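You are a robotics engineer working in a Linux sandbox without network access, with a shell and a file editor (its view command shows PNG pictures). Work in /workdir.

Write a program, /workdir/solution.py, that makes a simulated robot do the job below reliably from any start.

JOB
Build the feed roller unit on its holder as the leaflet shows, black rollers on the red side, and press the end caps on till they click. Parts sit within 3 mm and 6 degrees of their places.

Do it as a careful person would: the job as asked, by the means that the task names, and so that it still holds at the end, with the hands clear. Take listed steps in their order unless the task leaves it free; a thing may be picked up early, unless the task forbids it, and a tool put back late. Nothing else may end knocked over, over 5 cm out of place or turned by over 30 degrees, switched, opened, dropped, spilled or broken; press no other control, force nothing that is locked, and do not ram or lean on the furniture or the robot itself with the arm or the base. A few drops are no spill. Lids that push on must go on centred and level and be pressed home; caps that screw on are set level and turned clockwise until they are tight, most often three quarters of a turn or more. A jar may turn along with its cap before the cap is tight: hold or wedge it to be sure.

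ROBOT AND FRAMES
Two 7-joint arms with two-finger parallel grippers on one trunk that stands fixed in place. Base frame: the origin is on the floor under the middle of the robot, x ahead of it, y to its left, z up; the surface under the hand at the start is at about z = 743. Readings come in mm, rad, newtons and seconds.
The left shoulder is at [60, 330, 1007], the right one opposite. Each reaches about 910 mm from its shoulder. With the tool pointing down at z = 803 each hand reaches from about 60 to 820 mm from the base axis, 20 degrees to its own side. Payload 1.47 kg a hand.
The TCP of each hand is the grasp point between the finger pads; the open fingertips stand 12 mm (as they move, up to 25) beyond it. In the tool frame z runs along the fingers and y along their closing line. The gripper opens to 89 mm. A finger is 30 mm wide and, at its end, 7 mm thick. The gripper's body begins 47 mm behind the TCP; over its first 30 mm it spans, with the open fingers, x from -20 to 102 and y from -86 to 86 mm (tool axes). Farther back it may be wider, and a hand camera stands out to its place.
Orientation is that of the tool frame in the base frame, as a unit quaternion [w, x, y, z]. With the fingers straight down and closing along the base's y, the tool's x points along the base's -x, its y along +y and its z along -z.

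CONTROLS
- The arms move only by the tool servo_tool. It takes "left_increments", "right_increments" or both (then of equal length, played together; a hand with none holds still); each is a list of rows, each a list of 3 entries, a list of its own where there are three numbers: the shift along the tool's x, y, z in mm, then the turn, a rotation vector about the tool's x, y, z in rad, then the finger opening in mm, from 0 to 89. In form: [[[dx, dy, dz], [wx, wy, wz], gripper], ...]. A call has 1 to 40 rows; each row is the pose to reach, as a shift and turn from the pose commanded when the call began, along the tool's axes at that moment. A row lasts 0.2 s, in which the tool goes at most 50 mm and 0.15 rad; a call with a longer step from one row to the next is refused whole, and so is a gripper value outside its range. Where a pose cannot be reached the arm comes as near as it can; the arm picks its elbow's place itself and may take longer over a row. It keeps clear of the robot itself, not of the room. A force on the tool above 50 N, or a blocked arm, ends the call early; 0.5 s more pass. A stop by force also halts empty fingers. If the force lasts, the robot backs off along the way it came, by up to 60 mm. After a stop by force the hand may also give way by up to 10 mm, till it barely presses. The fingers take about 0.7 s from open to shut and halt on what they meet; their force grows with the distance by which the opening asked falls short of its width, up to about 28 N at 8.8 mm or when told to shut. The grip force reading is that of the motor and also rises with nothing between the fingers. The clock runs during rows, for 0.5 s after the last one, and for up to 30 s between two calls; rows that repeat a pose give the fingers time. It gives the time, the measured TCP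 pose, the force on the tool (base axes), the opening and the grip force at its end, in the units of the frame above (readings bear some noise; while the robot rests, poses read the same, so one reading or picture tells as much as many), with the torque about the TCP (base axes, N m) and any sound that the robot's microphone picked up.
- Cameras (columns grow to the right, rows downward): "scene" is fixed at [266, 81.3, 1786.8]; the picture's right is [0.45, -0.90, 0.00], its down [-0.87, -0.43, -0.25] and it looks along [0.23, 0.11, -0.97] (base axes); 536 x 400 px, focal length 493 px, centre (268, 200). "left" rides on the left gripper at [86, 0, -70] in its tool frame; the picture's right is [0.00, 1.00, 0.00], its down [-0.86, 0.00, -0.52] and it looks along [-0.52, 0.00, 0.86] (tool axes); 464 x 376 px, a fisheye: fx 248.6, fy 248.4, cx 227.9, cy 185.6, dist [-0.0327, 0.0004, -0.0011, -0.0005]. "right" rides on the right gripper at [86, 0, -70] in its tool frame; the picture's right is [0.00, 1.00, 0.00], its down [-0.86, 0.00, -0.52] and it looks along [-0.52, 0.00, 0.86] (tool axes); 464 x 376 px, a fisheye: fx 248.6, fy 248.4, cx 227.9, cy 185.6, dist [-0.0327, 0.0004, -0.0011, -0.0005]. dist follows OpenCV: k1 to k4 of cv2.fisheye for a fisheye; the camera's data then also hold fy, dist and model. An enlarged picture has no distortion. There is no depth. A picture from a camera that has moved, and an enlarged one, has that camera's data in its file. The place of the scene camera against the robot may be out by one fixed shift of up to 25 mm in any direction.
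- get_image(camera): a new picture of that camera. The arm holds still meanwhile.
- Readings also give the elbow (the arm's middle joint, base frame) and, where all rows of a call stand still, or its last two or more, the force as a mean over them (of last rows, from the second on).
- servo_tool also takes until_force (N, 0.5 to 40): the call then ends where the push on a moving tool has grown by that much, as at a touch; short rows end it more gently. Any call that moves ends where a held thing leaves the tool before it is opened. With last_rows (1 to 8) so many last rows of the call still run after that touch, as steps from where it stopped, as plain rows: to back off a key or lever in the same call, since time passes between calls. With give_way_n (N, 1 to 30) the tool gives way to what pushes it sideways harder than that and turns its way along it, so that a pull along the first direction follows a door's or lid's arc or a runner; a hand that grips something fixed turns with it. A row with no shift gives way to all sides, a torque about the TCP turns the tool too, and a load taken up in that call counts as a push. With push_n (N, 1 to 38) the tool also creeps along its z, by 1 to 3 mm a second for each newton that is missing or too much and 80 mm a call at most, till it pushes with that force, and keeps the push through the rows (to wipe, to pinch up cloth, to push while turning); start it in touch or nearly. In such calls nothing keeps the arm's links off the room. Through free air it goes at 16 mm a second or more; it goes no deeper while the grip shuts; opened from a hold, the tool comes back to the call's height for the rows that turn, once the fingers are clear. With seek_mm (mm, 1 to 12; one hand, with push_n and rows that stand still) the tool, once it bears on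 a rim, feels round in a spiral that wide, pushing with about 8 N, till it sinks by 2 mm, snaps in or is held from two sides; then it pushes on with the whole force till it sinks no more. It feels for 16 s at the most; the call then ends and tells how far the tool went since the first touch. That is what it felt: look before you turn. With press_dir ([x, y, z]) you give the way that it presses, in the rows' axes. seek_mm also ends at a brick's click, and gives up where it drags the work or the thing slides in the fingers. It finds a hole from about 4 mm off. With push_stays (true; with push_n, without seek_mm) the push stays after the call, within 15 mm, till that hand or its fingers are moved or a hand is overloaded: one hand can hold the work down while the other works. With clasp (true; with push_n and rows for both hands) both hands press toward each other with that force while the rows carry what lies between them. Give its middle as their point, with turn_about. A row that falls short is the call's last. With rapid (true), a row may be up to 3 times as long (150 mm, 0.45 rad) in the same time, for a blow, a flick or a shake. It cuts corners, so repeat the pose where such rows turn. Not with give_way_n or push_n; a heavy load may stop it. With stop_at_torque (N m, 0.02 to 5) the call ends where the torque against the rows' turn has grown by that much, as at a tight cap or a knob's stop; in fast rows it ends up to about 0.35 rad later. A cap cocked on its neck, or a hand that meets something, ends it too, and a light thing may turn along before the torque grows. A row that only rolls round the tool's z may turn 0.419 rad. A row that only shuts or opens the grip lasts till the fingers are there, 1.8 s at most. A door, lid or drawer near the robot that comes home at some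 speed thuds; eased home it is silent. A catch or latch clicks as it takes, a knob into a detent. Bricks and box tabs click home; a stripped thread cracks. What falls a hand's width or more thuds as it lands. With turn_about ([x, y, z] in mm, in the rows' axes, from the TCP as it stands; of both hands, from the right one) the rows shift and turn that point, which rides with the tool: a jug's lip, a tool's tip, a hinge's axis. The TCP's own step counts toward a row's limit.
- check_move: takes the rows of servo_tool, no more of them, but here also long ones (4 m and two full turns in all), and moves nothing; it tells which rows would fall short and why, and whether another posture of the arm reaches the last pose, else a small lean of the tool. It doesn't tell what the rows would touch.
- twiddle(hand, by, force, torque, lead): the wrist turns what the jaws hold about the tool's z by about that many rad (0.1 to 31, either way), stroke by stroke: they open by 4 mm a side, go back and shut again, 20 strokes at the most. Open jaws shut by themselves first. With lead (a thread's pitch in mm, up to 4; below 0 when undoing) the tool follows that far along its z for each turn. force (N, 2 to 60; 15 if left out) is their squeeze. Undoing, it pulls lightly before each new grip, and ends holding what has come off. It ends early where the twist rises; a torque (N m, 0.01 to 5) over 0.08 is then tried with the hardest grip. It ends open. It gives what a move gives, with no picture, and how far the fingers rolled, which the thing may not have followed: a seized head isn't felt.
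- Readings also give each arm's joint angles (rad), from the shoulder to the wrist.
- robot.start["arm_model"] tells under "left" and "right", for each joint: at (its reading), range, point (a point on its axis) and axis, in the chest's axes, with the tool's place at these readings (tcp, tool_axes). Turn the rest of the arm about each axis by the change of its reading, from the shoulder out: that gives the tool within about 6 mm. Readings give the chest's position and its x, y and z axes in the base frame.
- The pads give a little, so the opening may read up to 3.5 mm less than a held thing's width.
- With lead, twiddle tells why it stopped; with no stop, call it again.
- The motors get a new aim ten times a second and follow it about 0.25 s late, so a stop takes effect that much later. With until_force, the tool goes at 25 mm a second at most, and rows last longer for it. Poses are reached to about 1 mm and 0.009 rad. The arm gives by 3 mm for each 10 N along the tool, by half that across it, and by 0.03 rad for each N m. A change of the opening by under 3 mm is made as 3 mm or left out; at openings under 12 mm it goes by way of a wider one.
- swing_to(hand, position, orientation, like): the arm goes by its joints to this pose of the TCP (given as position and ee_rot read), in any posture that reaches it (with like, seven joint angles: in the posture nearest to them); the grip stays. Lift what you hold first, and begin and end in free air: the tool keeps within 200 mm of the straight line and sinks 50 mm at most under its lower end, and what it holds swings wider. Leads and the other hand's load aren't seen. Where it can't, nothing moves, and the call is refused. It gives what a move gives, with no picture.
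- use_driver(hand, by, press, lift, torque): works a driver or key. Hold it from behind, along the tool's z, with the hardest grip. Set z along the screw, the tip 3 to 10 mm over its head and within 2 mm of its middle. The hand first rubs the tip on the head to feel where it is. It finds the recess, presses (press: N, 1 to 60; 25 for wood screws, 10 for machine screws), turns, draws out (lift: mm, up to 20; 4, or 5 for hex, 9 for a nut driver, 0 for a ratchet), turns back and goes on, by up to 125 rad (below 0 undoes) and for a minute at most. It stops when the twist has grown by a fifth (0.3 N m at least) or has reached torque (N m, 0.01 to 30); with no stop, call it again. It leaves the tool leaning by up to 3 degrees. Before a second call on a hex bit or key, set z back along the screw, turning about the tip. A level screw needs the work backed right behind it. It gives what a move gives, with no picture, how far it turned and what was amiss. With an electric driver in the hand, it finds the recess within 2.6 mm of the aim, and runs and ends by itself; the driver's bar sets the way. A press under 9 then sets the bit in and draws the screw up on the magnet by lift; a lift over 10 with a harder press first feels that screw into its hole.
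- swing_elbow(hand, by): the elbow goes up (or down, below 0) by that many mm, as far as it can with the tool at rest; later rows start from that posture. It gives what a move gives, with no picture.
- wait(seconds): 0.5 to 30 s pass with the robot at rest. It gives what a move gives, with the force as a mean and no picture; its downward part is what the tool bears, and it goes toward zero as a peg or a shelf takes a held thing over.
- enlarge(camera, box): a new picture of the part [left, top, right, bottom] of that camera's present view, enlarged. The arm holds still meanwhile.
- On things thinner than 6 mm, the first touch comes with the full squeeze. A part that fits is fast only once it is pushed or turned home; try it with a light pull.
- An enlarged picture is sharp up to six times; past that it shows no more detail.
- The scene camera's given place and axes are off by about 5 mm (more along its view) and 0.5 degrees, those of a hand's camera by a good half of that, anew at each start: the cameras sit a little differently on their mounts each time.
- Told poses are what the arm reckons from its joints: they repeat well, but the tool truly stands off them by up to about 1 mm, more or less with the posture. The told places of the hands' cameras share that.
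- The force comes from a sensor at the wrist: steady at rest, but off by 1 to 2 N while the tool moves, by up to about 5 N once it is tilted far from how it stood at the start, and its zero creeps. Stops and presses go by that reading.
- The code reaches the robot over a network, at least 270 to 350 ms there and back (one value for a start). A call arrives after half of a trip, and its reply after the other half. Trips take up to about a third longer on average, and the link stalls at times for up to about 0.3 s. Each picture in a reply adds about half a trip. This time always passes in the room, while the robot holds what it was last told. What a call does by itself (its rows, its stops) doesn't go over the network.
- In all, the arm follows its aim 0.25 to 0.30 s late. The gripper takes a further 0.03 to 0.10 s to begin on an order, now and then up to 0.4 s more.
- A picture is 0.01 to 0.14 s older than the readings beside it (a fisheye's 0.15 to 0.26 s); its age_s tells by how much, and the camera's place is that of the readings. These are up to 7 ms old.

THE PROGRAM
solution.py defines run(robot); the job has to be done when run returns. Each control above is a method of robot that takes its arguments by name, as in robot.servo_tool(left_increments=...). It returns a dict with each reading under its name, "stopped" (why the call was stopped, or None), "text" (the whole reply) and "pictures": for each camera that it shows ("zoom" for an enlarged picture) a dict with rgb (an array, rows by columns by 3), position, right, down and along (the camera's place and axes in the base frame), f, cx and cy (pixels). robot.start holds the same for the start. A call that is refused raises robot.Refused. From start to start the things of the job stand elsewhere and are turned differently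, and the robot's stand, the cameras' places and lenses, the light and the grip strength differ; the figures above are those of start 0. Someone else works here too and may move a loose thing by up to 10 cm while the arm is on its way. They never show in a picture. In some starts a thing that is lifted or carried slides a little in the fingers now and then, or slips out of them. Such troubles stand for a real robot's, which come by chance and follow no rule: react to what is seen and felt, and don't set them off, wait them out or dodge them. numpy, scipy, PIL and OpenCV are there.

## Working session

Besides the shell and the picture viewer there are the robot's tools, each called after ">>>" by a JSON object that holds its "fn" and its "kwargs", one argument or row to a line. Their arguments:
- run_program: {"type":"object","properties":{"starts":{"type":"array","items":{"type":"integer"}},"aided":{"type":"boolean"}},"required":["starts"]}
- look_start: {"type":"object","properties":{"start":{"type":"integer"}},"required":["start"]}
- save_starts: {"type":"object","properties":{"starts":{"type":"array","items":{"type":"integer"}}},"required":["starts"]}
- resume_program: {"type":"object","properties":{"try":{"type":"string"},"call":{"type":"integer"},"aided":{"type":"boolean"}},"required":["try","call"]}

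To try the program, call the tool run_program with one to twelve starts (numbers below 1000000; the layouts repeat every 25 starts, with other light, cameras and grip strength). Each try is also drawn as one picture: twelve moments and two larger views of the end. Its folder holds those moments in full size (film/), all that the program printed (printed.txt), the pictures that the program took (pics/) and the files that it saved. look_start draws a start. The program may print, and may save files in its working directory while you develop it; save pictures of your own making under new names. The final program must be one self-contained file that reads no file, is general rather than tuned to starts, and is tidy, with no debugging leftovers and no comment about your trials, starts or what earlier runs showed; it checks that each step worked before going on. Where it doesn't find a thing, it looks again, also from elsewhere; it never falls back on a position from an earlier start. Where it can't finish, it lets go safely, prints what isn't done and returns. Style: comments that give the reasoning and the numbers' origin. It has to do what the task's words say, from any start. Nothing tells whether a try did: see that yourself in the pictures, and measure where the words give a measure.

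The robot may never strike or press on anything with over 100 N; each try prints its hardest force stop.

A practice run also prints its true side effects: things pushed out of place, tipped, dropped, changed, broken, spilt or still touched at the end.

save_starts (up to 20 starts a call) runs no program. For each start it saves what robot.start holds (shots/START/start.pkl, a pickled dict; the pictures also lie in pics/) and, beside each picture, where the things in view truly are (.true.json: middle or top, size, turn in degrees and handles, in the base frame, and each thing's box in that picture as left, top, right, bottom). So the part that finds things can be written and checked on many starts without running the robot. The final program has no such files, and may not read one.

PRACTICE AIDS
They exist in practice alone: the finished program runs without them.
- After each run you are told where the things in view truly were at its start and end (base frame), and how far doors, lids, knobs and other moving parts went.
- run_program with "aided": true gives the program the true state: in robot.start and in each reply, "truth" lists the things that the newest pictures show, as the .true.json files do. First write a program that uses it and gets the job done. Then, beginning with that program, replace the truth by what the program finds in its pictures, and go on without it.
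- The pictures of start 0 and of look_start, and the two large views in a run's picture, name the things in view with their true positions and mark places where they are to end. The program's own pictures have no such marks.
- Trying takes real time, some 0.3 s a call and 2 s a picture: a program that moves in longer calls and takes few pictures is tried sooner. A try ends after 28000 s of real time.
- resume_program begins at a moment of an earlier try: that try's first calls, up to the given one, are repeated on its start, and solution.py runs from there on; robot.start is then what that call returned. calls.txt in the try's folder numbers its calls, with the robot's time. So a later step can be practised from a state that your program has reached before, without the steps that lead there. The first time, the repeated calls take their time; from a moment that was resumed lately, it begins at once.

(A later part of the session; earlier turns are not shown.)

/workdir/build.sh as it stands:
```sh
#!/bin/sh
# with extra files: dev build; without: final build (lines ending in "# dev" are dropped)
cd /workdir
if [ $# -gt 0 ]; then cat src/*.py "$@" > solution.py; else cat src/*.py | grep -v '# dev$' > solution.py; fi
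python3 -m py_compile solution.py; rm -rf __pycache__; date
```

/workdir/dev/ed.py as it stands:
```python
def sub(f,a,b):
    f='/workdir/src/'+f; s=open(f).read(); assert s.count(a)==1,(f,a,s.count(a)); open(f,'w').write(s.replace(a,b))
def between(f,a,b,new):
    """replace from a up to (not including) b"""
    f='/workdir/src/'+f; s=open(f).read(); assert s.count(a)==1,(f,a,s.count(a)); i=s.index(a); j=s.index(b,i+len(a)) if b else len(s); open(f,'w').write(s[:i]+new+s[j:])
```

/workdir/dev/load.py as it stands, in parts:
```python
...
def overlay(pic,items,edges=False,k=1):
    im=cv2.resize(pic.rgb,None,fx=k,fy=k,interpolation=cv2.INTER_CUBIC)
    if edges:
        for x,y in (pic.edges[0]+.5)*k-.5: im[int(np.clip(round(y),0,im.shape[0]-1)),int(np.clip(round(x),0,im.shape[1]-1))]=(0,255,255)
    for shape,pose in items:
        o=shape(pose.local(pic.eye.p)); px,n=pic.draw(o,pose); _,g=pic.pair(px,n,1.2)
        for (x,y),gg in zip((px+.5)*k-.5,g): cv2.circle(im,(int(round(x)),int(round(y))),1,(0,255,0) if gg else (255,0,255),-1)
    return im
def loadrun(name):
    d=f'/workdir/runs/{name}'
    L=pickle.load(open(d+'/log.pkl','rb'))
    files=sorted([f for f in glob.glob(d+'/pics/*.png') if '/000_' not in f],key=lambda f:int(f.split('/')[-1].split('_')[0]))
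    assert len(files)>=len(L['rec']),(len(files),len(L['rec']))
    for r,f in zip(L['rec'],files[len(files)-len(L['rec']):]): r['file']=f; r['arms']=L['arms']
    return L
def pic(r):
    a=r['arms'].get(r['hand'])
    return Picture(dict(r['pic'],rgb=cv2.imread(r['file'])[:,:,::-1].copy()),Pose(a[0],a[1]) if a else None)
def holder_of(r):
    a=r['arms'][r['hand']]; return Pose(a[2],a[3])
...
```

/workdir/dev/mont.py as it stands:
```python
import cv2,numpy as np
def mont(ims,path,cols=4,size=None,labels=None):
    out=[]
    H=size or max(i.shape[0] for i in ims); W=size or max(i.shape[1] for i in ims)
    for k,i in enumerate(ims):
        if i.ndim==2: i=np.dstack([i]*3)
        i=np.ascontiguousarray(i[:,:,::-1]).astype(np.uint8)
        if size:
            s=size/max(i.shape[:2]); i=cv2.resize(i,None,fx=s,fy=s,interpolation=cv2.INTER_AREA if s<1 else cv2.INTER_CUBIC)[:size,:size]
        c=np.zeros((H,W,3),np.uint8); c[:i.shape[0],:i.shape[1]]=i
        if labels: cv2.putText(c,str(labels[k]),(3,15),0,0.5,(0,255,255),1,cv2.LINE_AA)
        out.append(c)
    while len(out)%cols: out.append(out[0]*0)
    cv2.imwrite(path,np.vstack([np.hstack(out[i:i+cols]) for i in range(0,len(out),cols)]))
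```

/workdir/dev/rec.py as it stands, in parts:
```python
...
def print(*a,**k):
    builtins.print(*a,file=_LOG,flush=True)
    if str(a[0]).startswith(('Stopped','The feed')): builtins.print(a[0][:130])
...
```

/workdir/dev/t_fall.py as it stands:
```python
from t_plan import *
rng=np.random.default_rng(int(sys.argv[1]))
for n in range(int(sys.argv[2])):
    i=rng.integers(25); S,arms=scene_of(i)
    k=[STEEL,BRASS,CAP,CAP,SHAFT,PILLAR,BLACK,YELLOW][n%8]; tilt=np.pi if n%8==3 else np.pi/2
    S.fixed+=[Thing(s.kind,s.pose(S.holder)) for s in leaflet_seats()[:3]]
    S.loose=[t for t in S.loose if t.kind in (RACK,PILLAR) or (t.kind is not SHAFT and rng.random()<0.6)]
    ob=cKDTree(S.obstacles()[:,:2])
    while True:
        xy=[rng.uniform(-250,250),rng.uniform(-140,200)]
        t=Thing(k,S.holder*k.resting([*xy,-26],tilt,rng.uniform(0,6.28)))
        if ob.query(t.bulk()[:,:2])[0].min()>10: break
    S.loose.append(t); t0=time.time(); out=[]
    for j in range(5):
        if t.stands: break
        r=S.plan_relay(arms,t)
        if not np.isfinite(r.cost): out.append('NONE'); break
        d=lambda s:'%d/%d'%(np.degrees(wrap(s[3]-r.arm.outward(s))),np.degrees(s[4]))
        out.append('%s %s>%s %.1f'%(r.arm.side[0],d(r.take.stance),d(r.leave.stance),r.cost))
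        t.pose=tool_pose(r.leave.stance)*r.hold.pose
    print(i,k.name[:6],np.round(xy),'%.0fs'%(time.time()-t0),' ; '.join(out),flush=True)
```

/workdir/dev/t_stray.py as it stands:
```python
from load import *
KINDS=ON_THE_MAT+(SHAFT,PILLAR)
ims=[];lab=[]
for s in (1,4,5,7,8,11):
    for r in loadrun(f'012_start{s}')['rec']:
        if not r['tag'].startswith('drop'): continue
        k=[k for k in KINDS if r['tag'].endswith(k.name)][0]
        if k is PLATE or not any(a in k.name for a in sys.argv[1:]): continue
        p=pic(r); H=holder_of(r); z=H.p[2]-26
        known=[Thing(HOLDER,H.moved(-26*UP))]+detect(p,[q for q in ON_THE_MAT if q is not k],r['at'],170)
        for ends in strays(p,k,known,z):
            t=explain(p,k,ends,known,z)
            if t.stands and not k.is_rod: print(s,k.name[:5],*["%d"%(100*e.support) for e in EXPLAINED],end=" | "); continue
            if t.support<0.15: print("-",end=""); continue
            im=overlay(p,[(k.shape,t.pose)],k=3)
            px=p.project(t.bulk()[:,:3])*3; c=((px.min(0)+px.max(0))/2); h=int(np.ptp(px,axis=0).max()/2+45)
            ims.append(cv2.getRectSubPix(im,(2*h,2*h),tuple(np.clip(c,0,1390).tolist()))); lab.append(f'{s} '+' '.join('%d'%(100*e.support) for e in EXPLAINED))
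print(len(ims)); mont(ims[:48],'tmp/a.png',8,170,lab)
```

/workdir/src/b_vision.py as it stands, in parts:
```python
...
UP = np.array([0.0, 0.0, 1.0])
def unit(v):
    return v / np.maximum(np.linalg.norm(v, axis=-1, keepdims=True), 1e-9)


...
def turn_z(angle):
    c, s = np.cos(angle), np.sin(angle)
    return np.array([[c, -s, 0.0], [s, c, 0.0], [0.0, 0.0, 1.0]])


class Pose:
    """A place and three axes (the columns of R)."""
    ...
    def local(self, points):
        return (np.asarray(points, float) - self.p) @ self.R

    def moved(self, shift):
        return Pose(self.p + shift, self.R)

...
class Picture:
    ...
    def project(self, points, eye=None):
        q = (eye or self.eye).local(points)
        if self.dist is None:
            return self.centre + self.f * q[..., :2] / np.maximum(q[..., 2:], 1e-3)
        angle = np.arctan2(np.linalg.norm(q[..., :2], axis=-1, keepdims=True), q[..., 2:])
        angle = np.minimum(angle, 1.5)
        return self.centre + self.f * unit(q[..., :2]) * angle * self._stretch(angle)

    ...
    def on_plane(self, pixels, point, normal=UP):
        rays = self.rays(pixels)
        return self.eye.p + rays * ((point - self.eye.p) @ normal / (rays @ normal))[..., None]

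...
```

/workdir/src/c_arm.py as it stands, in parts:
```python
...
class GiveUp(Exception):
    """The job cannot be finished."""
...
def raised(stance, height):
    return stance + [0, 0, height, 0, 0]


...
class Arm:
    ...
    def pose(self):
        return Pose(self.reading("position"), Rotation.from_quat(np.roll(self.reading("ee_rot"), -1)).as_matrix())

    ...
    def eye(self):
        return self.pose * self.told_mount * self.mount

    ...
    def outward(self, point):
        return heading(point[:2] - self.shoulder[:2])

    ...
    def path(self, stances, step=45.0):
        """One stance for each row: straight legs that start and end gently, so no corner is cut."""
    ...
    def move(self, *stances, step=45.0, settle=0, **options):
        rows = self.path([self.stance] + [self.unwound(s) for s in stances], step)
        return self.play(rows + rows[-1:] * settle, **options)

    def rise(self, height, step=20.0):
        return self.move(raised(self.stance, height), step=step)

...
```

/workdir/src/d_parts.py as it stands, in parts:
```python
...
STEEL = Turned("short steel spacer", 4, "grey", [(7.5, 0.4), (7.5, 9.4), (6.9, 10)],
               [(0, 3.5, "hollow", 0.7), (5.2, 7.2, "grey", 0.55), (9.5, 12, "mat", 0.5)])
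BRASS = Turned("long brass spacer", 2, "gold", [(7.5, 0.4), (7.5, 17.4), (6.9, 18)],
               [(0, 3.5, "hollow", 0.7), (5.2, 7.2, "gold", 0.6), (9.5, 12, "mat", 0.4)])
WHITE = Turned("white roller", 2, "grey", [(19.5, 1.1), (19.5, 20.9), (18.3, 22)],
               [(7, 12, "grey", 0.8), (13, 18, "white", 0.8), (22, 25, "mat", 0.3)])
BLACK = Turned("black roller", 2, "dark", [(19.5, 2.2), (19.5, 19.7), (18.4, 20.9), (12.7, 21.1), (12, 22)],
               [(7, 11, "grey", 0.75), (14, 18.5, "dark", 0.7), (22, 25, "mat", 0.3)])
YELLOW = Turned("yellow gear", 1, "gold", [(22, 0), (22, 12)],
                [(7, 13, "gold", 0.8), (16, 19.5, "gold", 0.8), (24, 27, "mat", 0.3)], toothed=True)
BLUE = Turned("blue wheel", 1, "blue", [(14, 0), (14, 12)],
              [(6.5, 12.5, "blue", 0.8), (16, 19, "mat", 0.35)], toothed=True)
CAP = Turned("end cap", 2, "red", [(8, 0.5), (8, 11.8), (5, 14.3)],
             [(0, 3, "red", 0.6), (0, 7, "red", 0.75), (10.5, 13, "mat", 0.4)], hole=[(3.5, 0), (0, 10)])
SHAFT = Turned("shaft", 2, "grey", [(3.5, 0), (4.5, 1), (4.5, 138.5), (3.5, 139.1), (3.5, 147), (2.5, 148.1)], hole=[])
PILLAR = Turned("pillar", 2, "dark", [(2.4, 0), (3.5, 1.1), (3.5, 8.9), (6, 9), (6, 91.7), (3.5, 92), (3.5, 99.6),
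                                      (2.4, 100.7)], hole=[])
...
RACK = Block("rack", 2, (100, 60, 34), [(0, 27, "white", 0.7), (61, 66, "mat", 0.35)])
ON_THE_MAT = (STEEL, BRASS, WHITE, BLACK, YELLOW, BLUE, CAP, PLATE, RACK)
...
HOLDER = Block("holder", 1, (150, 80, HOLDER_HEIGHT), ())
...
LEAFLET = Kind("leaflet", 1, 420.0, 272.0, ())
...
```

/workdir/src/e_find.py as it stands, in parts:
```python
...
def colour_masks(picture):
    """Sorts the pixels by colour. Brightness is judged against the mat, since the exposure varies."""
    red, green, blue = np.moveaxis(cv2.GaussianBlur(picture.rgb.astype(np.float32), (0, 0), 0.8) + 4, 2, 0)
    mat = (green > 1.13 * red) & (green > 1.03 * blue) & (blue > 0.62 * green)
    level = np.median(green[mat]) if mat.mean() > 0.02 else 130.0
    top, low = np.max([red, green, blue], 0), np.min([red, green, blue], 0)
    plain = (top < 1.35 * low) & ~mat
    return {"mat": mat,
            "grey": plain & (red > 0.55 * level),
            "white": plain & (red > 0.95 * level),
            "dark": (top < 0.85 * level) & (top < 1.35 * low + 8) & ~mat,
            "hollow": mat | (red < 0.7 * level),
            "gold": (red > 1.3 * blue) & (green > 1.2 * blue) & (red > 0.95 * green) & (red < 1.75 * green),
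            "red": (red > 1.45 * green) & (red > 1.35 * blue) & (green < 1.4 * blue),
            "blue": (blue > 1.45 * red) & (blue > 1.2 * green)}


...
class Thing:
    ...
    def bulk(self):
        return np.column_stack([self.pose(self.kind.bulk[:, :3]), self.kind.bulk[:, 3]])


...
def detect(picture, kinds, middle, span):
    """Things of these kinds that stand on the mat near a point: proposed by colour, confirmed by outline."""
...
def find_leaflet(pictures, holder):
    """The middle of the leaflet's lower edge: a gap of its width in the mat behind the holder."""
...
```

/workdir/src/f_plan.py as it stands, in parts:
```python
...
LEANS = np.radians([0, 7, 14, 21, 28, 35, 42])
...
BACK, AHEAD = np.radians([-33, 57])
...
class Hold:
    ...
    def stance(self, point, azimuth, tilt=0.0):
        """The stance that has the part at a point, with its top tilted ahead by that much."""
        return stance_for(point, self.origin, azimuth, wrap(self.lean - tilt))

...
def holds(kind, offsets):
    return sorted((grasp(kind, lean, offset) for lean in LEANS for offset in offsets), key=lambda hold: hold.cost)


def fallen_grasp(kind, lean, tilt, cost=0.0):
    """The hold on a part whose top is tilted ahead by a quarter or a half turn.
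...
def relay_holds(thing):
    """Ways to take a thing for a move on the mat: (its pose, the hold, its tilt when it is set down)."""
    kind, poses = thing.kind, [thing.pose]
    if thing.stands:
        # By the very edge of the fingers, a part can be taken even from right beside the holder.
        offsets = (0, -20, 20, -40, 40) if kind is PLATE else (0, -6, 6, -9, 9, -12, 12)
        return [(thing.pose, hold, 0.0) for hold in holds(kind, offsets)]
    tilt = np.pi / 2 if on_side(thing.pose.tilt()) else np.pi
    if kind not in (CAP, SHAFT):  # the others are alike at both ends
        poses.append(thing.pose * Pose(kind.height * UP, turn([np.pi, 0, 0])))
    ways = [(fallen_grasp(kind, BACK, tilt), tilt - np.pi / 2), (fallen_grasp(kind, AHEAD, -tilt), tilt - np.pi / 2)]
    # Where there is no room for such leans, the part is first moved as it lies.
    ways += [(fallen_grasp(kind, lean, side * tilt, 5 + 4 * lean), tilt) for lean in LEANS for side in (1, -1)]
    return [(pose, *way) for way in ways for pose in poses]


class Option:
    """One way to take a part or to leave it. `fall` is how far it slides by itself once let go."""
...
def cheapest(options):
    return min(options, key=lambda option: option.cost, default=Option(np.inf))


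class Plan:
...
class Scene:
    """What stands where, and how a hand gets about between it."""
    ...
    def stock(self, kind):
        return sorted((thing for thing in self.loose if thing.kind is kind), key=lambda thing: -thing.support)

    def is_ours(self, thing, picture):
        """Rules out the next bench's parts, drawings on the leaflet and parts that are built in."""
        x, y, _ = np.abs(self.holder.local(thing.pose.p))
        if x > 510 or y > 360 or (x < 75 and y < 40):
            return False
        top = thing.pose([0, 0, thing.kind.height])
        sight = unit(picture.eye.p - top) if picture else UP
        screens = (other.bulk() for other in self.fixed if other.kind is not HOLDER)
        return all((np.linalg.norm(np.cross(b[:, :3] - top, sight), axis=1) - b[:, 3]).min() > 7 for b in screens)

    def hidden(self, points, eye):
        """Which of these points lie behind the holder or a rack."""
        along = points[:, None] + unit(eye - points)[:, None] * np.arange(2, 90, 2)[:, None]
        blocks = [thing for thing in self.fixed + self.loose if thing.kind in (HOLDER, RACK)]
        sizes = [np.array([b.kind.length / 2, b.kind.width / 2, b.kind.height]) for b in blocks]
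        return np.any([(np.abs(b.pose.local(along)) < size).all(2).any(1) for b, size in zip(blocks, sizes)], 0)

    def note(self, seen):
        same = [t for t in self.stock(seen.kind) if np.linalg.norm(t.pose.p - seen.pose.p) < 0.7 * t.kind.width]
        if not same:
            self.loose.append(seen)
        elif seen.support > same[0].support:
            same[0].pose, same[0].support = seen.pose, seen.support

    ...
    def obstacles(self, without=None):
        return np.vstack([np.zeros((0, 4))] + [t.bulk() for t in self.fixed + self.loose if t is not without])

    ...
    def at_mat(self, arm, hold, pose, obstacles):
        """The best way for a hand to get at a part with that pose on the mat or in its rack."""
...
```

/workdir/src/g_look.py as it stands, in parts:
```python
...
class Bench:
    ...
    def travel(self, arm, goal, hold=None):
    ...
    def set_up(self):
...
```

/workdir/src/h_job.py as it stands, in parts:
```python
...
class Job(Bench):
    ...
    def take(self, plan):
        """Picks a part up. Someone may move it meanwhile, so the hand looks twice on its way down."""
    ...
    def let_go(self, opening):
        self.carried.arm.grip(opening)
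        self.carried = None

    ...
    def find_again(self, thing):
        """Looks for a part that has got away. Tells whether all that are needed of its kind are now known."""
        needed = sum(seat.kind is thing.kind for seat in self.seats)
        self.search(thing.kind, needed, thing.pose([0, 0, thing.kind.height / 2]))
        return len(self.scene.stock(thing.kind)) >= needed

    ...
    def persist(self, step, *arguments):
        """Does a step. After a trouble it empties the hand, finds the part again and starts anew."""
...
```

View /workdir/tmp/a.png

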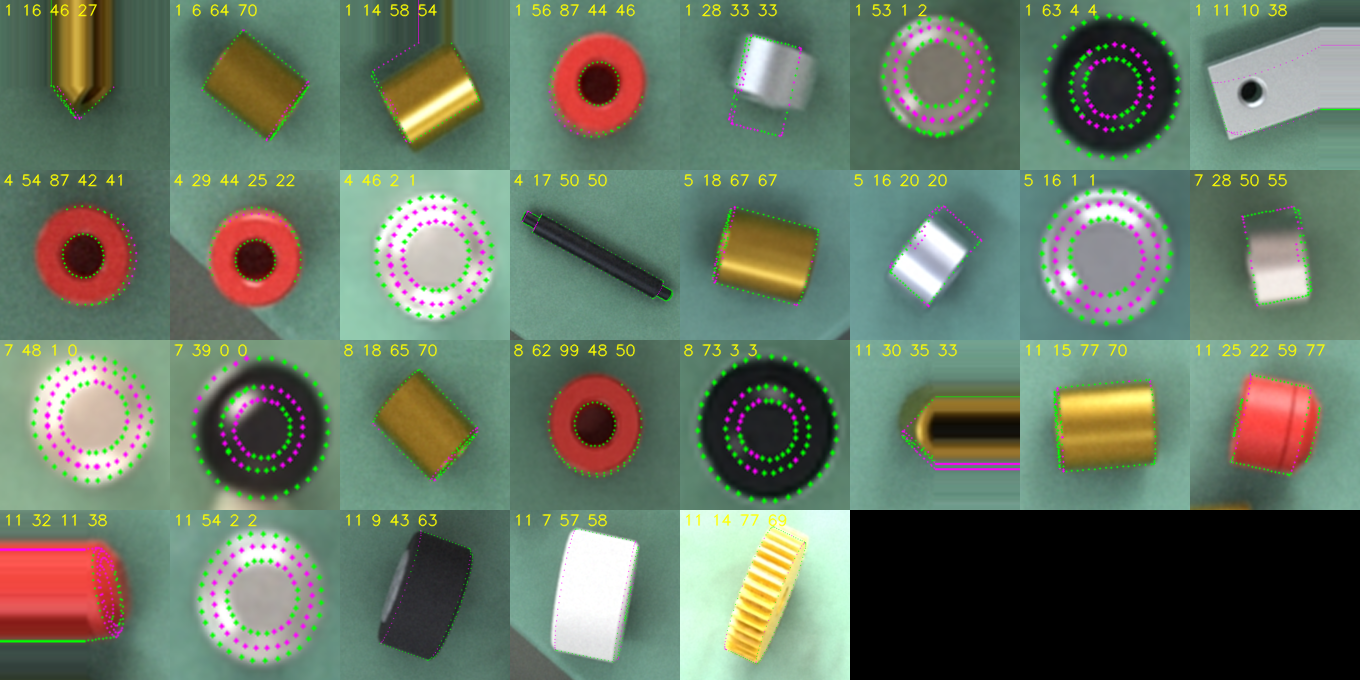

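```bash
cd /workdir; cat > tmp/x.py <<'E'
import sys; sys.path.insert(0,'/workdir/dev')
from load import *
for d in sorted(glob.glob('runs/01[12]*')):
    R=loadrun(d[5:])['rec']; out=[]
    for h in ('left','right'):
        M=[];W=[]
        for r in R[14:44]:
            if r['hand']==h and r['name']=='zoom':
                a=cv2.GaussianBlur(pic(r).rgb.astype(np.float32),(0,0),1.5)[::3,::3]+4
                m=(a[...,1]>1.1*a[...,0])&(a[...,1]>0.9*a[...,2])&(a.max(2)<245)
                if m.mean()>.2: M.append(np.median(a[m]/a[m][:,1:2],0))
                w=(a.min(2)>170)&(a.max(2)<245)&(a.max(2)<1.3*a.min(2))&~m
                if w.mean()>.01: W.append(np.median(a[w]/a[w][:,1:2],0))
        M=np.array(M)[:,::2]
        out.append('mat %s..%s white %s'%(M.min(0),M.max(0),np.median(W,0)[::2] if W else ''))
    print(d[14:],*out)
E
python3 tmp/x.py
```

```text
15 mat [0.77 0.81]..[0.81 0.84] white [1.06 0.9 ] mat [0.74 0.81]..[0.76 0.82] white [1.03 0.91]
19 mat [0.78 0.83]..[0.79 0.83] white [1.06 0.98] mat [0.77 0.81]..[0.8  0.85] white [1.08 0.95]
2 mat [0.73 0.88]..[0.75 0.89] white [0.99 1.01] mat [0.7  0.91]..[0.71 0.93] white [0.98 1.  ]
22 mat [0.72 0.89]..[0.73 0.91] white [1. 1.] mat [0.7 0.9]..[0.73 0.92] white [0.99 0.99]
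23 mat [0.72 0.84]..[0.75 0.88] white [1.01 0.94] mat [0.73 0.84]..[0.75 0.85] white [1.02 0.95]
24 mat [0.74 0.85]..[0.76 0.87] white [1.01 0.94] mat [0.72 0.86]..[0.75 0.88] white [1.01 0.97]
3 mat [0.73 0.84]..[0.75 0.89] white [1.01 0.94] mat [0.78 0.81]..[0.8  0.82] white [1.09 0.9 ]
6 mat [0.73 0.86]..[0.76 0.91] white [1.02 0.97] mat [0.73 0.86]..[0.75 0.88] white [1.03 0.96]
1 mat [0.71 0.85]..[0.73 0.9 ] white [1.   0.95] mat [0.73 0.82]..[0.75 0.84] white [1.02 0.95]
11 mat [0.76 0.87]..[0.77 0.9 ] white [1.02 0.97] mat [0.72 0.89]..[0.74 0.9 ] white [1.   0.99]
4 mat [0.73 0.87]..[0.74 0.88] white [0.98 1.  ] mat [0.72 0.87]..[0.74 0.89] white [1.   0.97]
5 mat [0.71 0.93]..[0.73 0.95] white [1.01 0.99] mat [0.69 0.96]..[0.71 0.98] white [0.97 1.06]
7 mat [0.79 0.82]..[0.81 0.84] white [1.06 0.95] mat [0.78 0.83]..[0.79 0.85] white [1.08 0.9 ]
8 mat [0.73 0.86]..[0.73 0.87] white [1.   0.98] mat [0.71 0.85]..[0.74 0.87] white [1.   0.95]
```

```bash
cd /workdir && cat > dev/t_det.py <<'E'
from load import *
for d in sorted(sum([glob.glob('/workdir/runs/'+a+'*') for a in sys.argv[1:]],[])):
    R=loadrun(d.split('/')[-1])['rec']; i0=[i for i,r in enumerate(R) if i>2 and r['name']!='zoom'][0]; R=R[i0:i0+30]
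    S=Scene(); S.holder=H=Pose(*R[0]['arms']['left'][2:]); S.table=H.p[2]-26; S.fixed=[Thing(HOLDER,H.moved(-26*UP))]
    n=0
    for r in R:
        if r['name']=='zoom':
            p=pic(r)
            for t in detect(p,ON_THE_MAT,p.on_plane(p.size/2,S.table*UP),140):
                if S.is_ours(t,p): S.note(t); n+=1
    L,q=find_leaflet([pic(r) for r in R if r['name']!='zoom'],H); S.fixed.append(Thing(LEAFLET,L))
    S.loose=[t for t in S.loose if S.is_ours(t,None)]
    print(d.split('/')[-1],n,round(q,2),H.local(L.p)[:2].round(),[(k.name,[(H.local(t.pose.p)[:2].round().tolist(),round(float(t.support),2)) for t in S.stock(k)]) for k in ON_THE_MAT if len(S.stock(k))!=k.count],flush=True)
E
(python3 dev/t_det.py 011 > tmp/o1 & python3 dev/t_det.py 012 > tmp/o2; wait; cat tmp/o1 tmp/o2)
PYTHONPATH=dev python3 - <<'E'
from ed import *
sub('e_find.py','''    """Sorts the pixels by colour. Brightness is judged against the mat, since the exposure varies."""
    red, green, blue = np.moveaxis(cv2.GaussianBlur(picture.rgb.astype(np.float32), (0, 0), 0.8) + 4, 2, 0)
''','''    """Sorts the pixels by colour. Tint and brightness vary from camera to camera, so they are judged against the mat."""
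    red, green, blue = np.moveaxis(cv2.GaussianBlur(picture.rgb.astype(np.float32), (0, 0), 0.8) + 4, 2, 0)
    greenish = (green > 1.1 * red) & (green ** 2 > 1.3 * red * blue) & (green < 250)
    if greenish.mean() > 0.02:  # where white is white, the mat has 0.73 of its green in red and 0.88 in blue
        red, blue = (c * share / np.median((c / green)[greenish]) for c, share in ((red, 0.73), (blue, 0.88)))
''')
E
echo; (python3 dev/t_det.py 011 > tmp/o1 & python3 dev/t_det.py 012 > tmp/o2; wait; cat tmp/o1 tmp/o2)
```

```text
011_start15 53 0.96 [ -75. -222.] []
011_start19 65 0.96 [ -61. -215.] []
011_start2 64 0.96 [ -75. -186.] []
011_start22 51 0.96 [ -94. -198.] [('short steel spacer', [([9.0, -113.0], 0.78), ([-182.0, 167.0], 0.75), ([-62.0, 47.0], 0.75), ([-236.0, 119.0], 0.72), ([118.0, 25.0], 0.54)])]
011_start23 59 0.95 [ -28. -205.] []
011_start24 54 0.94 [  11. -189.] [('short steel spacer', [([-183.0, -61.0], 0.82), ([-8.0, 231.0], 0.77), ([-38.0, -102.0], 0.73), ([-0.0, -51.0], 0.73), ([-92.0, -37.0], 0.55)])]
011_start3 54 0.97 [ -83. -216.] []
011_start6 54 0.96 [ -36. -217.] []
012_start1 66 0.94 [ -23. -200.] [('short steel spacer', [([-11.0, -144.0], 0.75), ([134.0, 43.0], 0.69), ([50.0, -78.0], 0.69), ([337.0, 74.0], 0.65), ([-90.0, -3.0], 0.41)]), ('rack', [([-196.0, -43.0], 0.92), ([218.0, 32.0], 0.76), ([132.0, 277.0], 0.49)])]
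012_start11 57 0.97 [ -31. -198.] []
012_start4 63 0.93 [-129. -179.] []
012_start5 38 0.94 [ -94. -199.] [('short steel spacer', [([29.0, -161.0], 0.74), ([-221.0, 16.0], 0.66), ([-98.0, 43.0], 0.65)]), ('white roller', [([-114.0, 171.0], 0.51)]), ('blue wheel', []), ('end cap', [([149.0, -59.0], 0.82)])]
012_start7 60 0.97 [ -36. -189.] []
012_start8 57 0.93 [-100. -198.] []

011_start15 51 0.96 [ -74. -223.] []
011_start19 66 0.96 [ -61. -218.] []
011_start2 65 0.95 [ -75. -186.] []
011_start22 51 0.97 [ -94. -198.] [('short steel spacer', [([9.0, -113.0], 0.78), ([-182.0, 167.0], 0.75), ([-62.0, 47.0], 0.75), ([-236.0, 119.0], 0.72), ([118.0, 25.0], 0.54)])]
011_start23 59 0.96 [ -28. -205.] []
011_start24 54 0.95 [  11. -189.] [('short steel spacer', [([-183.0, -61.0], 0.82), ([-8.0, 231.0], 0.77), ([-0.0, -51.0], 0.73), ([-38.0, -102.0], 0.71), ([-92.0, -37.0], 0.55)])]
011_start3 54 0.96 [ -83. -216.] []
011_start6 54 0.96 [ -36. -217.] []
012_start1 67 0.96 [ -23. -200.] [('short steel spacer', [([-11.0, -144.0], 0.75), ([134.0, 43.0], 0.69), ([50.0, -78.0], 0.69), ([337.0, 74.0], 0.65), ([-177.0, 14.0], 0.61), ([-90.0, -3.0], 0.4)]), ('rack', [([-196.0, -43.0], 0.92), ([218.0, 32.0], 0.76), ([132.0, 277.0], 0.49)])]
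012_start11 58 0.97 [ -31. -198.] [('short steel spacer', [([-5.0, 105.0], 0.75), ([-76.0, -76.0], 0.68), ([86.0, 85.0], 0.67), ([-42.0, 61.0], 0.66), ([-179.0, 21.0], 0.57)])]
012_start4 64 0.93 [-129. -179.] []
012_start5 58 0.96 [ -94. -205.] []
012_start7 60 0.98 [ -36. -189.] [('yellow gear', [])]
012_start8 57 0.95 [-100. -198.] []
```

```bash
cd /workdir && sed -i 's/(red > 0.95 \* green)/(red > 0.86 * green)/' src/e_find.py && cat > tmp/x.py <<'E'
import sys; sys.path.insert(0,'/workdir/dev')
from load import *
ims=[];lab=[]
for run,k,xy in (('011_start22',STEEL,(118,25)),('011_start24',STEEL,(-92,-37)),('012_start1',STEEL,(-177,14)),('012_start1',STEEL,(-90,-3)),('012_start1',RACK,(132,277)),('012_start11',STEEL,(-179,21))):
    R=loadrun(run)['rec']
    for r in R[14:44]:
        if r['name']!='zoom': continue
        p=pic(r); H=holder_of(r); mid=p.on_plane(p.size/2,(H.p[2]-26)*UP)
        if np.linalg.norm(H.local(mid)[:2]-xy)>220: continue
        for t in detect(p,[k],mid,140):
            if np.linalg.norm(H.local(t.pose.p)[:2]-xy)<5:
                im=overlay(p,[(k.shape,t.pose)],k=3); h=120 if k is STEEL else 400
                ims.append(cv2.getRectSubPix(im,(2*h,2*h),tuple(np.clip(3*p.project(t.pose.p),0,1390).tolist()))); lab.append(f'{run[9:]} {t.support:.2f}')
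mont(ims,'tmp/a.png',6,220,lab)
E
python3 tmp/x.py
```

```text
(no output)
```

View /workdir/tmp/a.png

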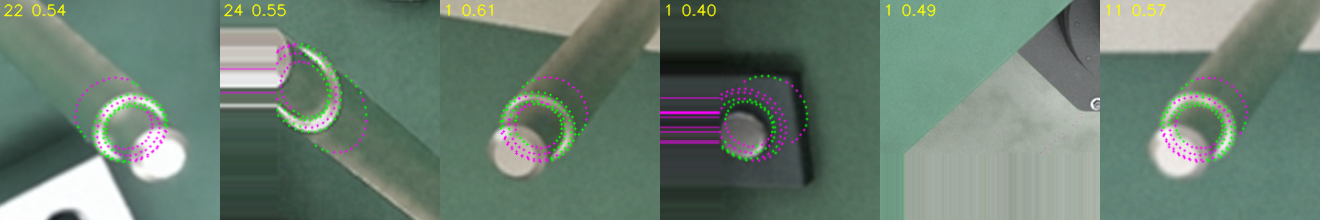

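```bash
cd /workdir && PYTHONPATH=dev python3 - <<'E'
from ed import *
between('f_plan.py','    def is_ours(','    def hidden(','''    def is_ours(self, thing, picture):
        """Rules out the next bench's parts, the holder's bolts, the leaflet's drawings, a rod's rims and what is built."""
        x, y, _ = np.abs(self.holder.local(thing.pose.p))
        if x > 510 or y > 360 or (x < 75 and y < 40) or (x < 97 and y < 12):
            return False
        top = thing.pose([0, 0, thing.kind.height])
        sight = unit(picture.eye.p - top) if picture else UP
        screens = [other.bulk() for other in self.fixed if other.kind is not HOLDER]
        screens += [other.bulk() for other in self.loose if other.kind.is_rod and thing.kind is STEEL]
        return all((np.linalg.norm(np.cross(b[:, :3] - top, sight), axis=1) - b[:, 3]).min() > 7 for b in screens)

''')
sub('f_plan.py','''    ways += [(fallen_grasp(kind, lean, side * tilt, 5 + 4 * lean), tilt) for lean in LEANS for side in (1, -1)]
''','''    ways += [(fallen_grasp(kind, lean, side * tilt, 5 + 4 * abs(lean)), tilt)
             for lean in np.linspace(BACK, AHEAD, 12) for side in (1, -1)]
''')
E
cat > dev/p7.py <<'E'

# probe: drop parts tilted, find them and stand them up
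def _build(self):
    self.set_up(); scene=self.scene
    rng=np.random.default_rng(int(scene.table*1000))
    kinds=[BRASS,CAP,STEEL,CAP,[BLACK,WHITE,YELLOW,BLUE][rng.integers(4)],PILLAR,SHAFT]
    for kind in kinds:
        try:
            plan=cheapest(Plan(a,t,h,scene.at_mat(a,h,t.pose,scene.obstacles(t)),Option(0)) for t in scene.stock(kind) for a in self.arms for h in holds(kind,(0,))[:3])
            if not np.isfinite(plan.cost): continue
            self.take(plan); arm=plan.arm
            ob=cKDTree(scene.obstacles()[:,:2])
            for j in range(3000):
                p=scene.holder([rng.uniform(-250,250),rng.uniform(-100,170),-26])
                if ob.query(p[:2])[0]>(100 if kind.is_rod else 55)-j/100 and np.linalg.norm(p[:2]-arm.shoulder[:2])<650: break
            p[2]=scene.table+(12 if kind.is_rod else 35 if kind.width>20 else 25)
            az=arm.outward(p)+rng.uniform(-1.6,1.6)
            tilt=-0.5 if kind.is_rod else -(1.0-plan.hold.lean)
            if kind.is_rod: p=p+turn_z(az)[:,0]*kind.height/2
            st=plan.hold.stance(p,az,tilt)
            self.travel(arm,raised(st,40),plan.hold); arm.move(st)
            self.let_go(plan.take.opening); arm.rise(100)
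            print('DROP',kind.name,p)
            print('FOUND',self.find_again(Thing(kind,Pose(p))))
            self.persist(self.stand_up)
            print('RESULT',kind.name,[t.stands for t in scene.stock(kind)],self.cell.readings['clock'])
        except (Trouble,GiveUp) as t:
            print('TROUBLE',t)
            if self.carried: self.let_go(89)
            self.find_again(self.latest)
        scene.fixed+=[t for t in scene.loose if not t.stands]; scene.loose=[t for t in scene.loose if t.stands]
    raise GiveUp('probe over')
Job.build=_build
E
(cd dev; python3 t_fall.py 0 32 | grep -c NONE); ./build.sh dev/rec.py dev/p7.py
```

```text
4
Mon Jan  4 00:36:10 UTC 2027
```

>>> {"fn": "run_program", "kwargs": {
  "starts": [10,12,13,14],
  "aided": true
}}

```text
start 10: the program ran to its end; ended at 647 s after 337 calls; force stops 0; side effects: none; picture: runs/013_start10/film.png
truly, at the start (base frame, mm): roller shaft middle [726.0, 117.0, 820.0], turned -126.0 degrees; black pillar middle [698.0, 78.0, 796.0], turned -126.0 degrees; bearing plate middle [615.0, 169.0, 739.0], turned 102.0 degrees; short steel spacer middle [552.0, -112.0, 738.0], turned 7.0 degrees; black rubber roller middle [521.0, 180.0, 744.0], turned 169.0 degrees; short steel spacer middle [465.0, 26.0, 738.0], turned -26.0 degrees; black rubber roller middle [710.0, 277.0, 744.0], turned 108.0 degrees; long brass spacer middle [546.0, 11.0, 742.0], turned -113.0 degrees; yellow drive gear middle [541.0, 313.0, 739.0], turned -1.0 degrees; roller shaft middle [704.0, -250.0, 820.0], turned -97.0 degrees; black pillar middle [710.0, -202.0, 796.0], turned -97.0 degrees; bearing plate middle [500.0, -245.0, 739.0], turned -86.0 degrees; short steel spacer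 middle [588.0, 21.0, 738.0], turned 62.0 degrees; white pinch roller middle [638.0, -312.0, 744.0], turned 158.0 degrees; short steel spacer middle [435.0, -21.0, 738.0], turned 110.0 degrees; white pinch roller middle [441.0, -394.0, 744.0], turned 62.0 degrees
truly, at the end (base frame, mm): 
Stopped: probe over. Not done: step 2: shaft on the red side; step 2: shaft on the plain side; step 3: bearing plate; step 4: shor

start 12: the program ran to its end; ended at 1187 s after 604 calls; force stops 0; side effects: none; picture: runs/013_start12/film.png
truly, at the start (base frame, mm): roller shaft middle [676.0, 198.0, 819.0], turned -89.0 degrees; black pillar middle [677.0, 150.0, 795.0], turned -89.0 degrees; bearing plate middle [431.0, 215.0, 739.0], turned 116.0 degrees; short steel spacer middle [808.0, -9.0, 738.0], turned 25.0 degrees; black rubber roller middle [505.0, 52.0, 744.0], turned -36.0 degrees; short steel spacer middle [765.0, -60.0, 738.0], turned 58.0 degrees; black rubber roller middle [549.0, 212.0, 744.0], turned -38.0 degrees; long brass spacer middle [674.0, -130.0, 742.0], turned -28.0 degrees; yellow drive gear middle [713.0, 57.0, 739.0], turned -13.0 degrees; roller shaft middle [619.0, -231.0, 819.0], turned -84.0 degrees; black pillar middle [614.0, -183.0, 795.0], turned -84.0 degrees; bearing plate middle [455.0, -170.0, 739.0], turned -124.0 degrees; short steel spacer middle [389.0, 109.0, 738.0], turned -111.0 degrees; white pinch roller middle [736.0, -223.0, 744.0], turned -171.0 degrees; short steel spacer middle [534.0, 121.0, 738.0], turned -62.0 degrees; white pinch roller middle [547.0, -301.0, 744.0], turned 0.0 degrees
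truly, at the end (base frame, mm): roller shaft middle [676.0, 198.0, 819.0], turned -89.0 degrees; black pillar middle [677.0, 150.0, 795.0], turned -89.0 degrees; bearing plate middle [431.0, 215.0, 739.0], turned 116.0 degrees; short steel spacer middle [808.0, -9.0, 738.0], turned 25.0 degrees; black rubber roller middle [505.0, 52.0, 744.0], turned -36.0 degrees; short steel spacer middle [765.0, -60.0, 738.0], turned 58.0 degrees; black rubber roller middle [549.0, 212.0, 744.0], turned -38.0 degrees; long brass spacer middle [488.0, -255.0, 742.0], turned -103.0 degrees; yellow drive gear middle [713.0, 57.0, 739.0], turned -13.0 degrees; roller shaft middle [516.0, -229.0, 737.0], turned 114.0 degrees; black pillar middle [451.0, 5.0, 783.0], turned -112.0 degrees; bearing plate middle [454.0, -169.0, 739.0], turned -122.0 degrees; short steel spacer middle [449.0, -54.0, 738.0], turned 117.0 degrees; white pinch roller middle [736.0, -223.0, 744.0], turned -171.0 degrees; short steel spacer middle [534.0, 121.0, 738.0], turned -62.0 degrees; white pinch roller middle [547.0, -301.0, 744.0], turned 0.0 degrees
Stopped: probe over. Not done: step 2: shaft on the red side; step 2: shaft on the plain side; step 3: bearing plate; step 4: shor

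start 13: the program ran to its end; ended at 974 s after 510 calls; force stops 0; side effects: none; picture: runs/013_start13/film.png
truly, at the start (base frame, mm): roller shaft middle [673.0, 123.0, 828.0], turned -100.0 degrees; black pillar middle [664.0, 76.0, 805.0], turned -100.0 degrees; bearing plate middle [560.0, 119.0, 748.0], turned -113.0 degrees; short steel spacer middle [611.0, 222.0, 747.0], turned -149.0 degrees; black rubber roller middle [457.0, 202.0, 753.0], turned 23.0 degrees; short steel spacer middle [337.0, -229.0, 747.0], turned 73.0 degrees; black rubber roller middle [428.0, -42.0, 753.0], turned 4.0 degrees; long brass spacer middle [659.0, -170.0, 751.0], turned -53.0 degrees; yellow drive gear middle [676.0, -48.0, 748.0], turned 144.0 degrees; roller shaft middle [662.0, -301.0, 828.0], turned -115.0 degrees; black pillar middle [683.0, -257.0, 805.0], turned -115.0 degrees; bearing plate middle [349.0, -126.0, 748.0], turned -92.0 degrees; short steel spacer middle [671.0, 16.0, 747.0], turned 128.0 degrees; white pinch roller middle [518.0, -237.0, 753.0], turned -11.0 degrees; short steel spacer middle [571.0, 24.0, 747.0], turned -87.0 degrees; white pinch roller middle [561.0, -343.0, 753.0], turned 156.0 degrees
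truly, at the end (base frame, mm): roller shaft middle [673.0, 123.0, 828.0], turned -100.0 degrees; black pillar middle [664.0, 76.0, 805.0], turned -100.0 degrees; bearing plate middle [560.0, 119.0, 748.0], turned -113.0 degrees; short steel spacer middle [607.0, 131.0, 750.0], turned -113.0 degrees; black rubber roller middle [457.0, 202.0, 753.0], turned 23.0 degrees; short steel spacer middle [337.0, -229.0, 747.0], turned 73.0 degrees; black rubber roller middle [426.0, -42.0, 753.0], turned 3.0 degrees; long brass spacer middle [659.0, -170.0, 751.0], turned -53.0 degrees; yellow drive gear middle [676.0, -48.0, 748.0], turned 144.0 degrees; roller shaft middle [495.0, 1.0, 816.0], turned -87.0 degrees; black pillar middle [419.0, -144.0, 748.0], turned -63.0 degrees; bearing plate middle [349.0, -126.0, 748.0], turned -92.0 degrees; short steel spacer middle [671.0, 16.0, 747.0], turned 128.0 degrees; white pinch roller middle [518.0, -237.0, 753.0], turned -11.0 degrees; short steel spacer middle [571.0, 21.0, 747.0], turned -88.0 degrees; white pinch roller middle [561.0, -343.0, 753.0], turned 156.0 degrees
Stopped: probe over. Not done: step 2: shaft on the red side; step 2: shaft on the plain side; step 3: bearing plate; step 4: shor

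start 14: the program ran to its end; ended at 994 s after 490 calls; force stops 0; side effects: none; picture: runs/013_start14/film.png
truly, at the start (base frame, mm): roller shaft middle [662.0, 257.0, 833.0], turned -73.0 degrees; black pillar middle [676.0, 211.0, 809.0], turned -73.0 degrees; bearing plate middle [396.0, 74.0, 753.0], turned -92.0 degrees; short steel spacer middle [477.0, 24.0, 752.0], turned -175.0 degrees; black rubber roller middle [455.0, 140.0, 758.0], turned -106.0 degrees; short steel spacer middle [486.0, 56.0, 752.0], turned -81.0 degrees; black rubber roller middle [457.0, 240.0, 758.0], turned -33.0 degrees; long brass spacer middle [724.0, -53.0, 756.0], turned 83.0 degrees; yellow drive gear middle [385.0, 200.0, 753.0], turned -57.0 degrees; roller shaft middle [581.0, -230.0, 833.0], turned -59.0 degrees; black pillar middle [556.0, -189.0, 809.0], turned -59.0 degrees; bearing plate middle [426.0, -329.0, 753.0], turned 172.0 degrees; short steel spacer middle [641.0, 103.0, 752.0], turned -142.0 degrees; white pinch roller middle [696.0, -182.0, 758.0], turned 176.0 degrees; short steel spacer middle [758.0, -240.0, 752.0], turned 134.0 degrees; white pinch roller middle [604.0, -310.0, 758.0], turned 54.0 degrees
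truly, at the end (base frame, mm): roller shaft middle [662.0, 257.0, 833.0], turned -73.0 degrees; black pillar middle [676.0, 211.0, 809.0], turned -73.0 degrees; bearing plate middle [396.0, 74.0, 753.0], turned -92.0 degrees; short steel spacer middle [477.0, 24.0, 752.0], turned -175.0 degrees; black rubber roller middle [455.0, 141.0, 758.0], turned -106.0 degrees; short steel spacer middle [486.0, 56.0, 752.0], turned -81.0 degrees; black rubber roller middle [457.0, 240.0, 758.0], turned -33.0 degrees; long brass spacer middle [724.0, -53.0, 756.0], turned 83.0 degrees; yellow drive gear middle [605.0, 177.0, 753.0], turned 2.0 degrees; roller shaft middle [423.0, 128.0, 761.0], turned 68.0 degrees; black pillar middle [500.0, -11.0, 797.0], turned 47.0 degrees; bearing plate middle [426.0, -329.0, 753.0], turned 172.0 degrees; short steel spacer middle [519.0, 188.0, 752.0], turned -52.0 degrees; white pinch roller middle [696.0, -182.0, 758.0], turned 176.0 degrees; short steel spacer middle [758.0, -240.0, 752.0], turned 134.0 degrees; white pinch roller middle [604.0, -310.0, 758.0], turned 54.0 degrees
Stopped: probe over. Not done: step 2: shaft on the red side; step 2: shaft on the plain side; step 3: bearing plate; step 4: shor
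```

```bash
cd /workdir && cat > dev/brief.py <<'E'
import sys,re,glob
for d in sorted(sum([glob.glob('/workdir/runs/'+a+'*') if '_' not in a else ['/workdir/runs/'+a] for a in sys.argv[1:]],[])):
    print('\n==',d.split('/')[-1],end=' ')
    for l in open(d+'/log.txt'):
        if l.startswith((' ','SEAT','SURVEY','UNWIND','CAL','RACK','ROD')) and 'File' not in l: continue
        v=[float(x) for x in re.findall(r'-?\d+\.?\d*',l)]
        if l.startswith('STRAY'):
            if max(v[3:])>0.15: print('s(%d,%d:%s)'%(v[0],v[1],' '.join('%d'%(100*x) for x in v[3:])),end=' ')
        elif l.startswith('RELAY'): print('R(%s %s)'%(' '.join(l.split()[1:3])[:9],'%d>%d c%.0f'%(57.3*v[7],57.3*v[12],v[13]) if v else 'none'),end=' ')
        elif l.startswith('DROP'): print('\n ',re.sub(r'\.\d*| +(?= )','',l.strip()),end=' ')
        else: print('<'+re.sub(' +',' ',l.strip().replace('Trying again, since ','')[:100])+'>',end=' ')
E
python3 dev/brief.py 013
```

```text
== 013_start10 
  DROP long brass spacer [510 -48 758 ] s(492,-11:51 4 28) <FOUND True> <RESULT long brass spacer [True, True] 198.7> 
  DROP end cap [ 614 -217 758 ] s(565,-181:84 8 37 34) <FOUND True> <RESULT end cap [True, True] 240.5> 
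  DROP short steel spacer [ 581 -259 758 ] s(574,-285:43 18 17) <FOUND True> <RESULT short steel spacer [True, True, True, True] 283.2> 
  DROP end cap [ 463 -114 758 ] s(405,-71:86 49 34 36) <FOUND True> <RESULT end cap [True, True] 333.3> 
  DROP black roller [542 170 768 ] s(551,164:61 10 14) <FOUND True> <RESULT black roller [True, True] 371.6> 
  DROP pillar [ 597 -153 745 ] s(516,-170:1 52 55) <FOUND True> R(pillar le 56>-33 c5) s(506,86:64 1 0) <RESULT pillar [True, True] 513.6> 
  DROP shaft [597 145 745 ] s(499,126:16 35 43) <FOUND True> R(shaft lef 56>-33 c1) <the shaft slipped out of the fingers.> <LOST shaft [572.59 138.6 76.83]> s(483,122:18 44 43) R(shaft inf none) R(shaft inf none) R(shaft inf none) R(shaft inf none) R(shaft inf none) R(shaft inf none) <RESULT shaft [True, False] 632.0> <Stopped: probe over. Not done: step 2: shaft on the red side; step 2: shaft on the plain side; step > 
== 013_start12 
  DROP long brass spacer [ 520 -223 757 ] s(478,-234:59 19 19) <FOUND True> <RESULT long brass spacer [True, True] 185.8> 
  DROP end cap [515 -38 757 ] s(472,-80:8 15 70 62) <FOUND True> R(end cap -33>56 c4) s(451,31:96 64 23 34) <RESULT end cap [True, True] 273.7> 
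  DROP short steel spacer [509 -59 757 ] s(488,-48:56 26 17) <FOUND True> <RESULT short steel spacer [True, True, True, True] 315.3> 
  DROP end cap [594 150 757 ] s(594,196:28 12 48 68) <FOUND True> R(end cap 48>48 c14) s(450,3:18 5 30 64) R(end cap 56>-33 c2) s(442,82:71 42 17 19) <RESULT end cap [True, True] 471.7> 
  DROP blue wheel [ 529 -191 767 ] s(527,-163:59 11 12) <FOUND True> <RESULT blue wheel [True] 512.3> 
  DROP pillar [598 -35 744 ] s(554,-41:18 28 28) <FOUND True> R(pillar ri 56>-33 c1) s(418,15:19 56 53) R(pillar le 56>-33 c1) s(501,-63:17 63 64) R(pillar le 56>-33 c5) s(450,3:78 2 0) <RESULT pillar [True, True] 780.4> 
  DROP shaft [770 136 744 ] s(747,96:10 36 28) <FOUND True> R(shaft lef 24>24 c9) s(610,297:22 45 56) R(shaft lef 56>-33 c1) s(447,-79:13 39 52) R(shaft rig 56>-33 c2) s(444,-87:24 34 55) R(shaft rig 56>-33 c1) <the right arm fell short.> R(shaft rig 56>-33 c1) s(535,-221:3 47 56) R(shaft inf none) R(shaft inf none) R(shaft inf none) R(shaft inf none) R(shaft inf none) <RESULT shaft [True, False] 1172.3> <Stopped: probe over. Not done: step 2: shaft on the red side; step 2: shaft on the plain side; step > 
== 013_start13 
  DROP long brass spacer [ 452 -165 767] s(468,-218:16 30 56) <FOUND True> R(long bras 56>-33 c3) s(453,43:78 30 26) <RESULT long brass spacer [True, True] 245.5> 
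  DROP end cap [465 111 767] s(477,137:53 92 34 26) <FOUND True> R(end cap 56>-33 c2) s(438,-113:21 36 45 74) R(end cap -33>56 c1) s(482,107:93 56 21 30) <RESULT end cap [True, True] 394.6> <TROUBLE the left hand was stopped on its way (stopped in row 8 (left hand): the held thing left the > s(608,130:25 38 33) <TROUBLE the end cap is not where it was> s(425,158:96 56 35 20) 
  DROP blue wheel [ 412 -231 777] s(410,-227:48 12 12) <FOUND True> <RESULT blue wheel [True] 484.8> 
  DROP pillar [ 430 -390 754] s(434,-328:8 61 61) <FOUND True> R(pillar ri -33>56 c1) s(510,51:17 65 65) R(pillar le -33>56 c1) s(470,-119:78 0 0) <RESULT pillar [True, True] 658.2> 
  DROP shaft [ 415 -264 754] s(418,-374:25 43 13) <FOUND True> R(shaft rig -33>56 c2) s(476,-111:3 39 38) R(shaft rig -33>56 c2) s(569,38:8 45 39) R(shaft lef 0>0 c8) s(423,106:21 34 40) R(shaft lef -33>56 c1) s(495,0:60 0 0) <RESULT shaft [True, True] 961.5> <Stopped: probe over. Not done: step 2: shaft on the red side; step 2: shaft on the plain side; step > 
== 013_start14 
  DROP long brass spacer [ 422 -104 771] s(373,-113:9 65 62) <FOUND True> R(long bras -33>56 c1) s(462,-135:68 30 35) <RESULT long brass spacer [True, True] 241.8> 
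  DROP end cap [ 454 -207 771] s(463,-235:55 92 25 38) <FOUND True> R(end cap 56>-33 c2) s(388,-66:9 16 49 74) R(end cap -33>56 c1) s(429,-215:97 59 32 26) <RESULT end cap [True, True] 377.8> 
  DROP short steel spacer [539 165 771] s(518,187:41 17 9) <FOUND True> <RESULT short steel spacer [True, True, True, True] 419.5> 
  DROP end cap [ 433 -191 771] s(403,-158:18 20 40 72) <FOUND True> R(end cap -33>56 c1) s(414,-76:36 9 56 67) R(end cap 0>0 c7) s(499,-12:26 27 71 52) R(end cap -33>56 c2) s(404,-72:93 56 31 28) <RESULT end cap [True, True] 605.5> 
  DROP yellow gear [588 180 781] s(604,175:65 6 5) <FOUND True> <RESULT yellow gear [True] 656.9> 
  DROP pillar [ 447 -268 758] s(414,-217:9 68 69) <FOUND True> R(pillar ri -33>56 c1) <the fingers did not get hold of the pillar.> s(489,-263:8 68 68) R(pillar ri -33>56 c1) s(500,-11:68 3 3) <RESULT pillar [True, True] 836.7> 
  DROP shaft [ 497 -227 758] s(406,-218:18 38 38) <FOUND True> R(shaft lef 56>-33 c1) <the left arm fell short.> R(shaft lef -33>56 c2) s(451,119:0 45 38) R(shaft inf none) R(shaft inf none) R(shaft inf none) R(shaft inf none) R(shaft inf none) <RESULT shaft [True, False] 976.2> <Stopped: probe over. Not done: step 2: shaft on the red side; step 2: shaft on the plain side; step > 
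```

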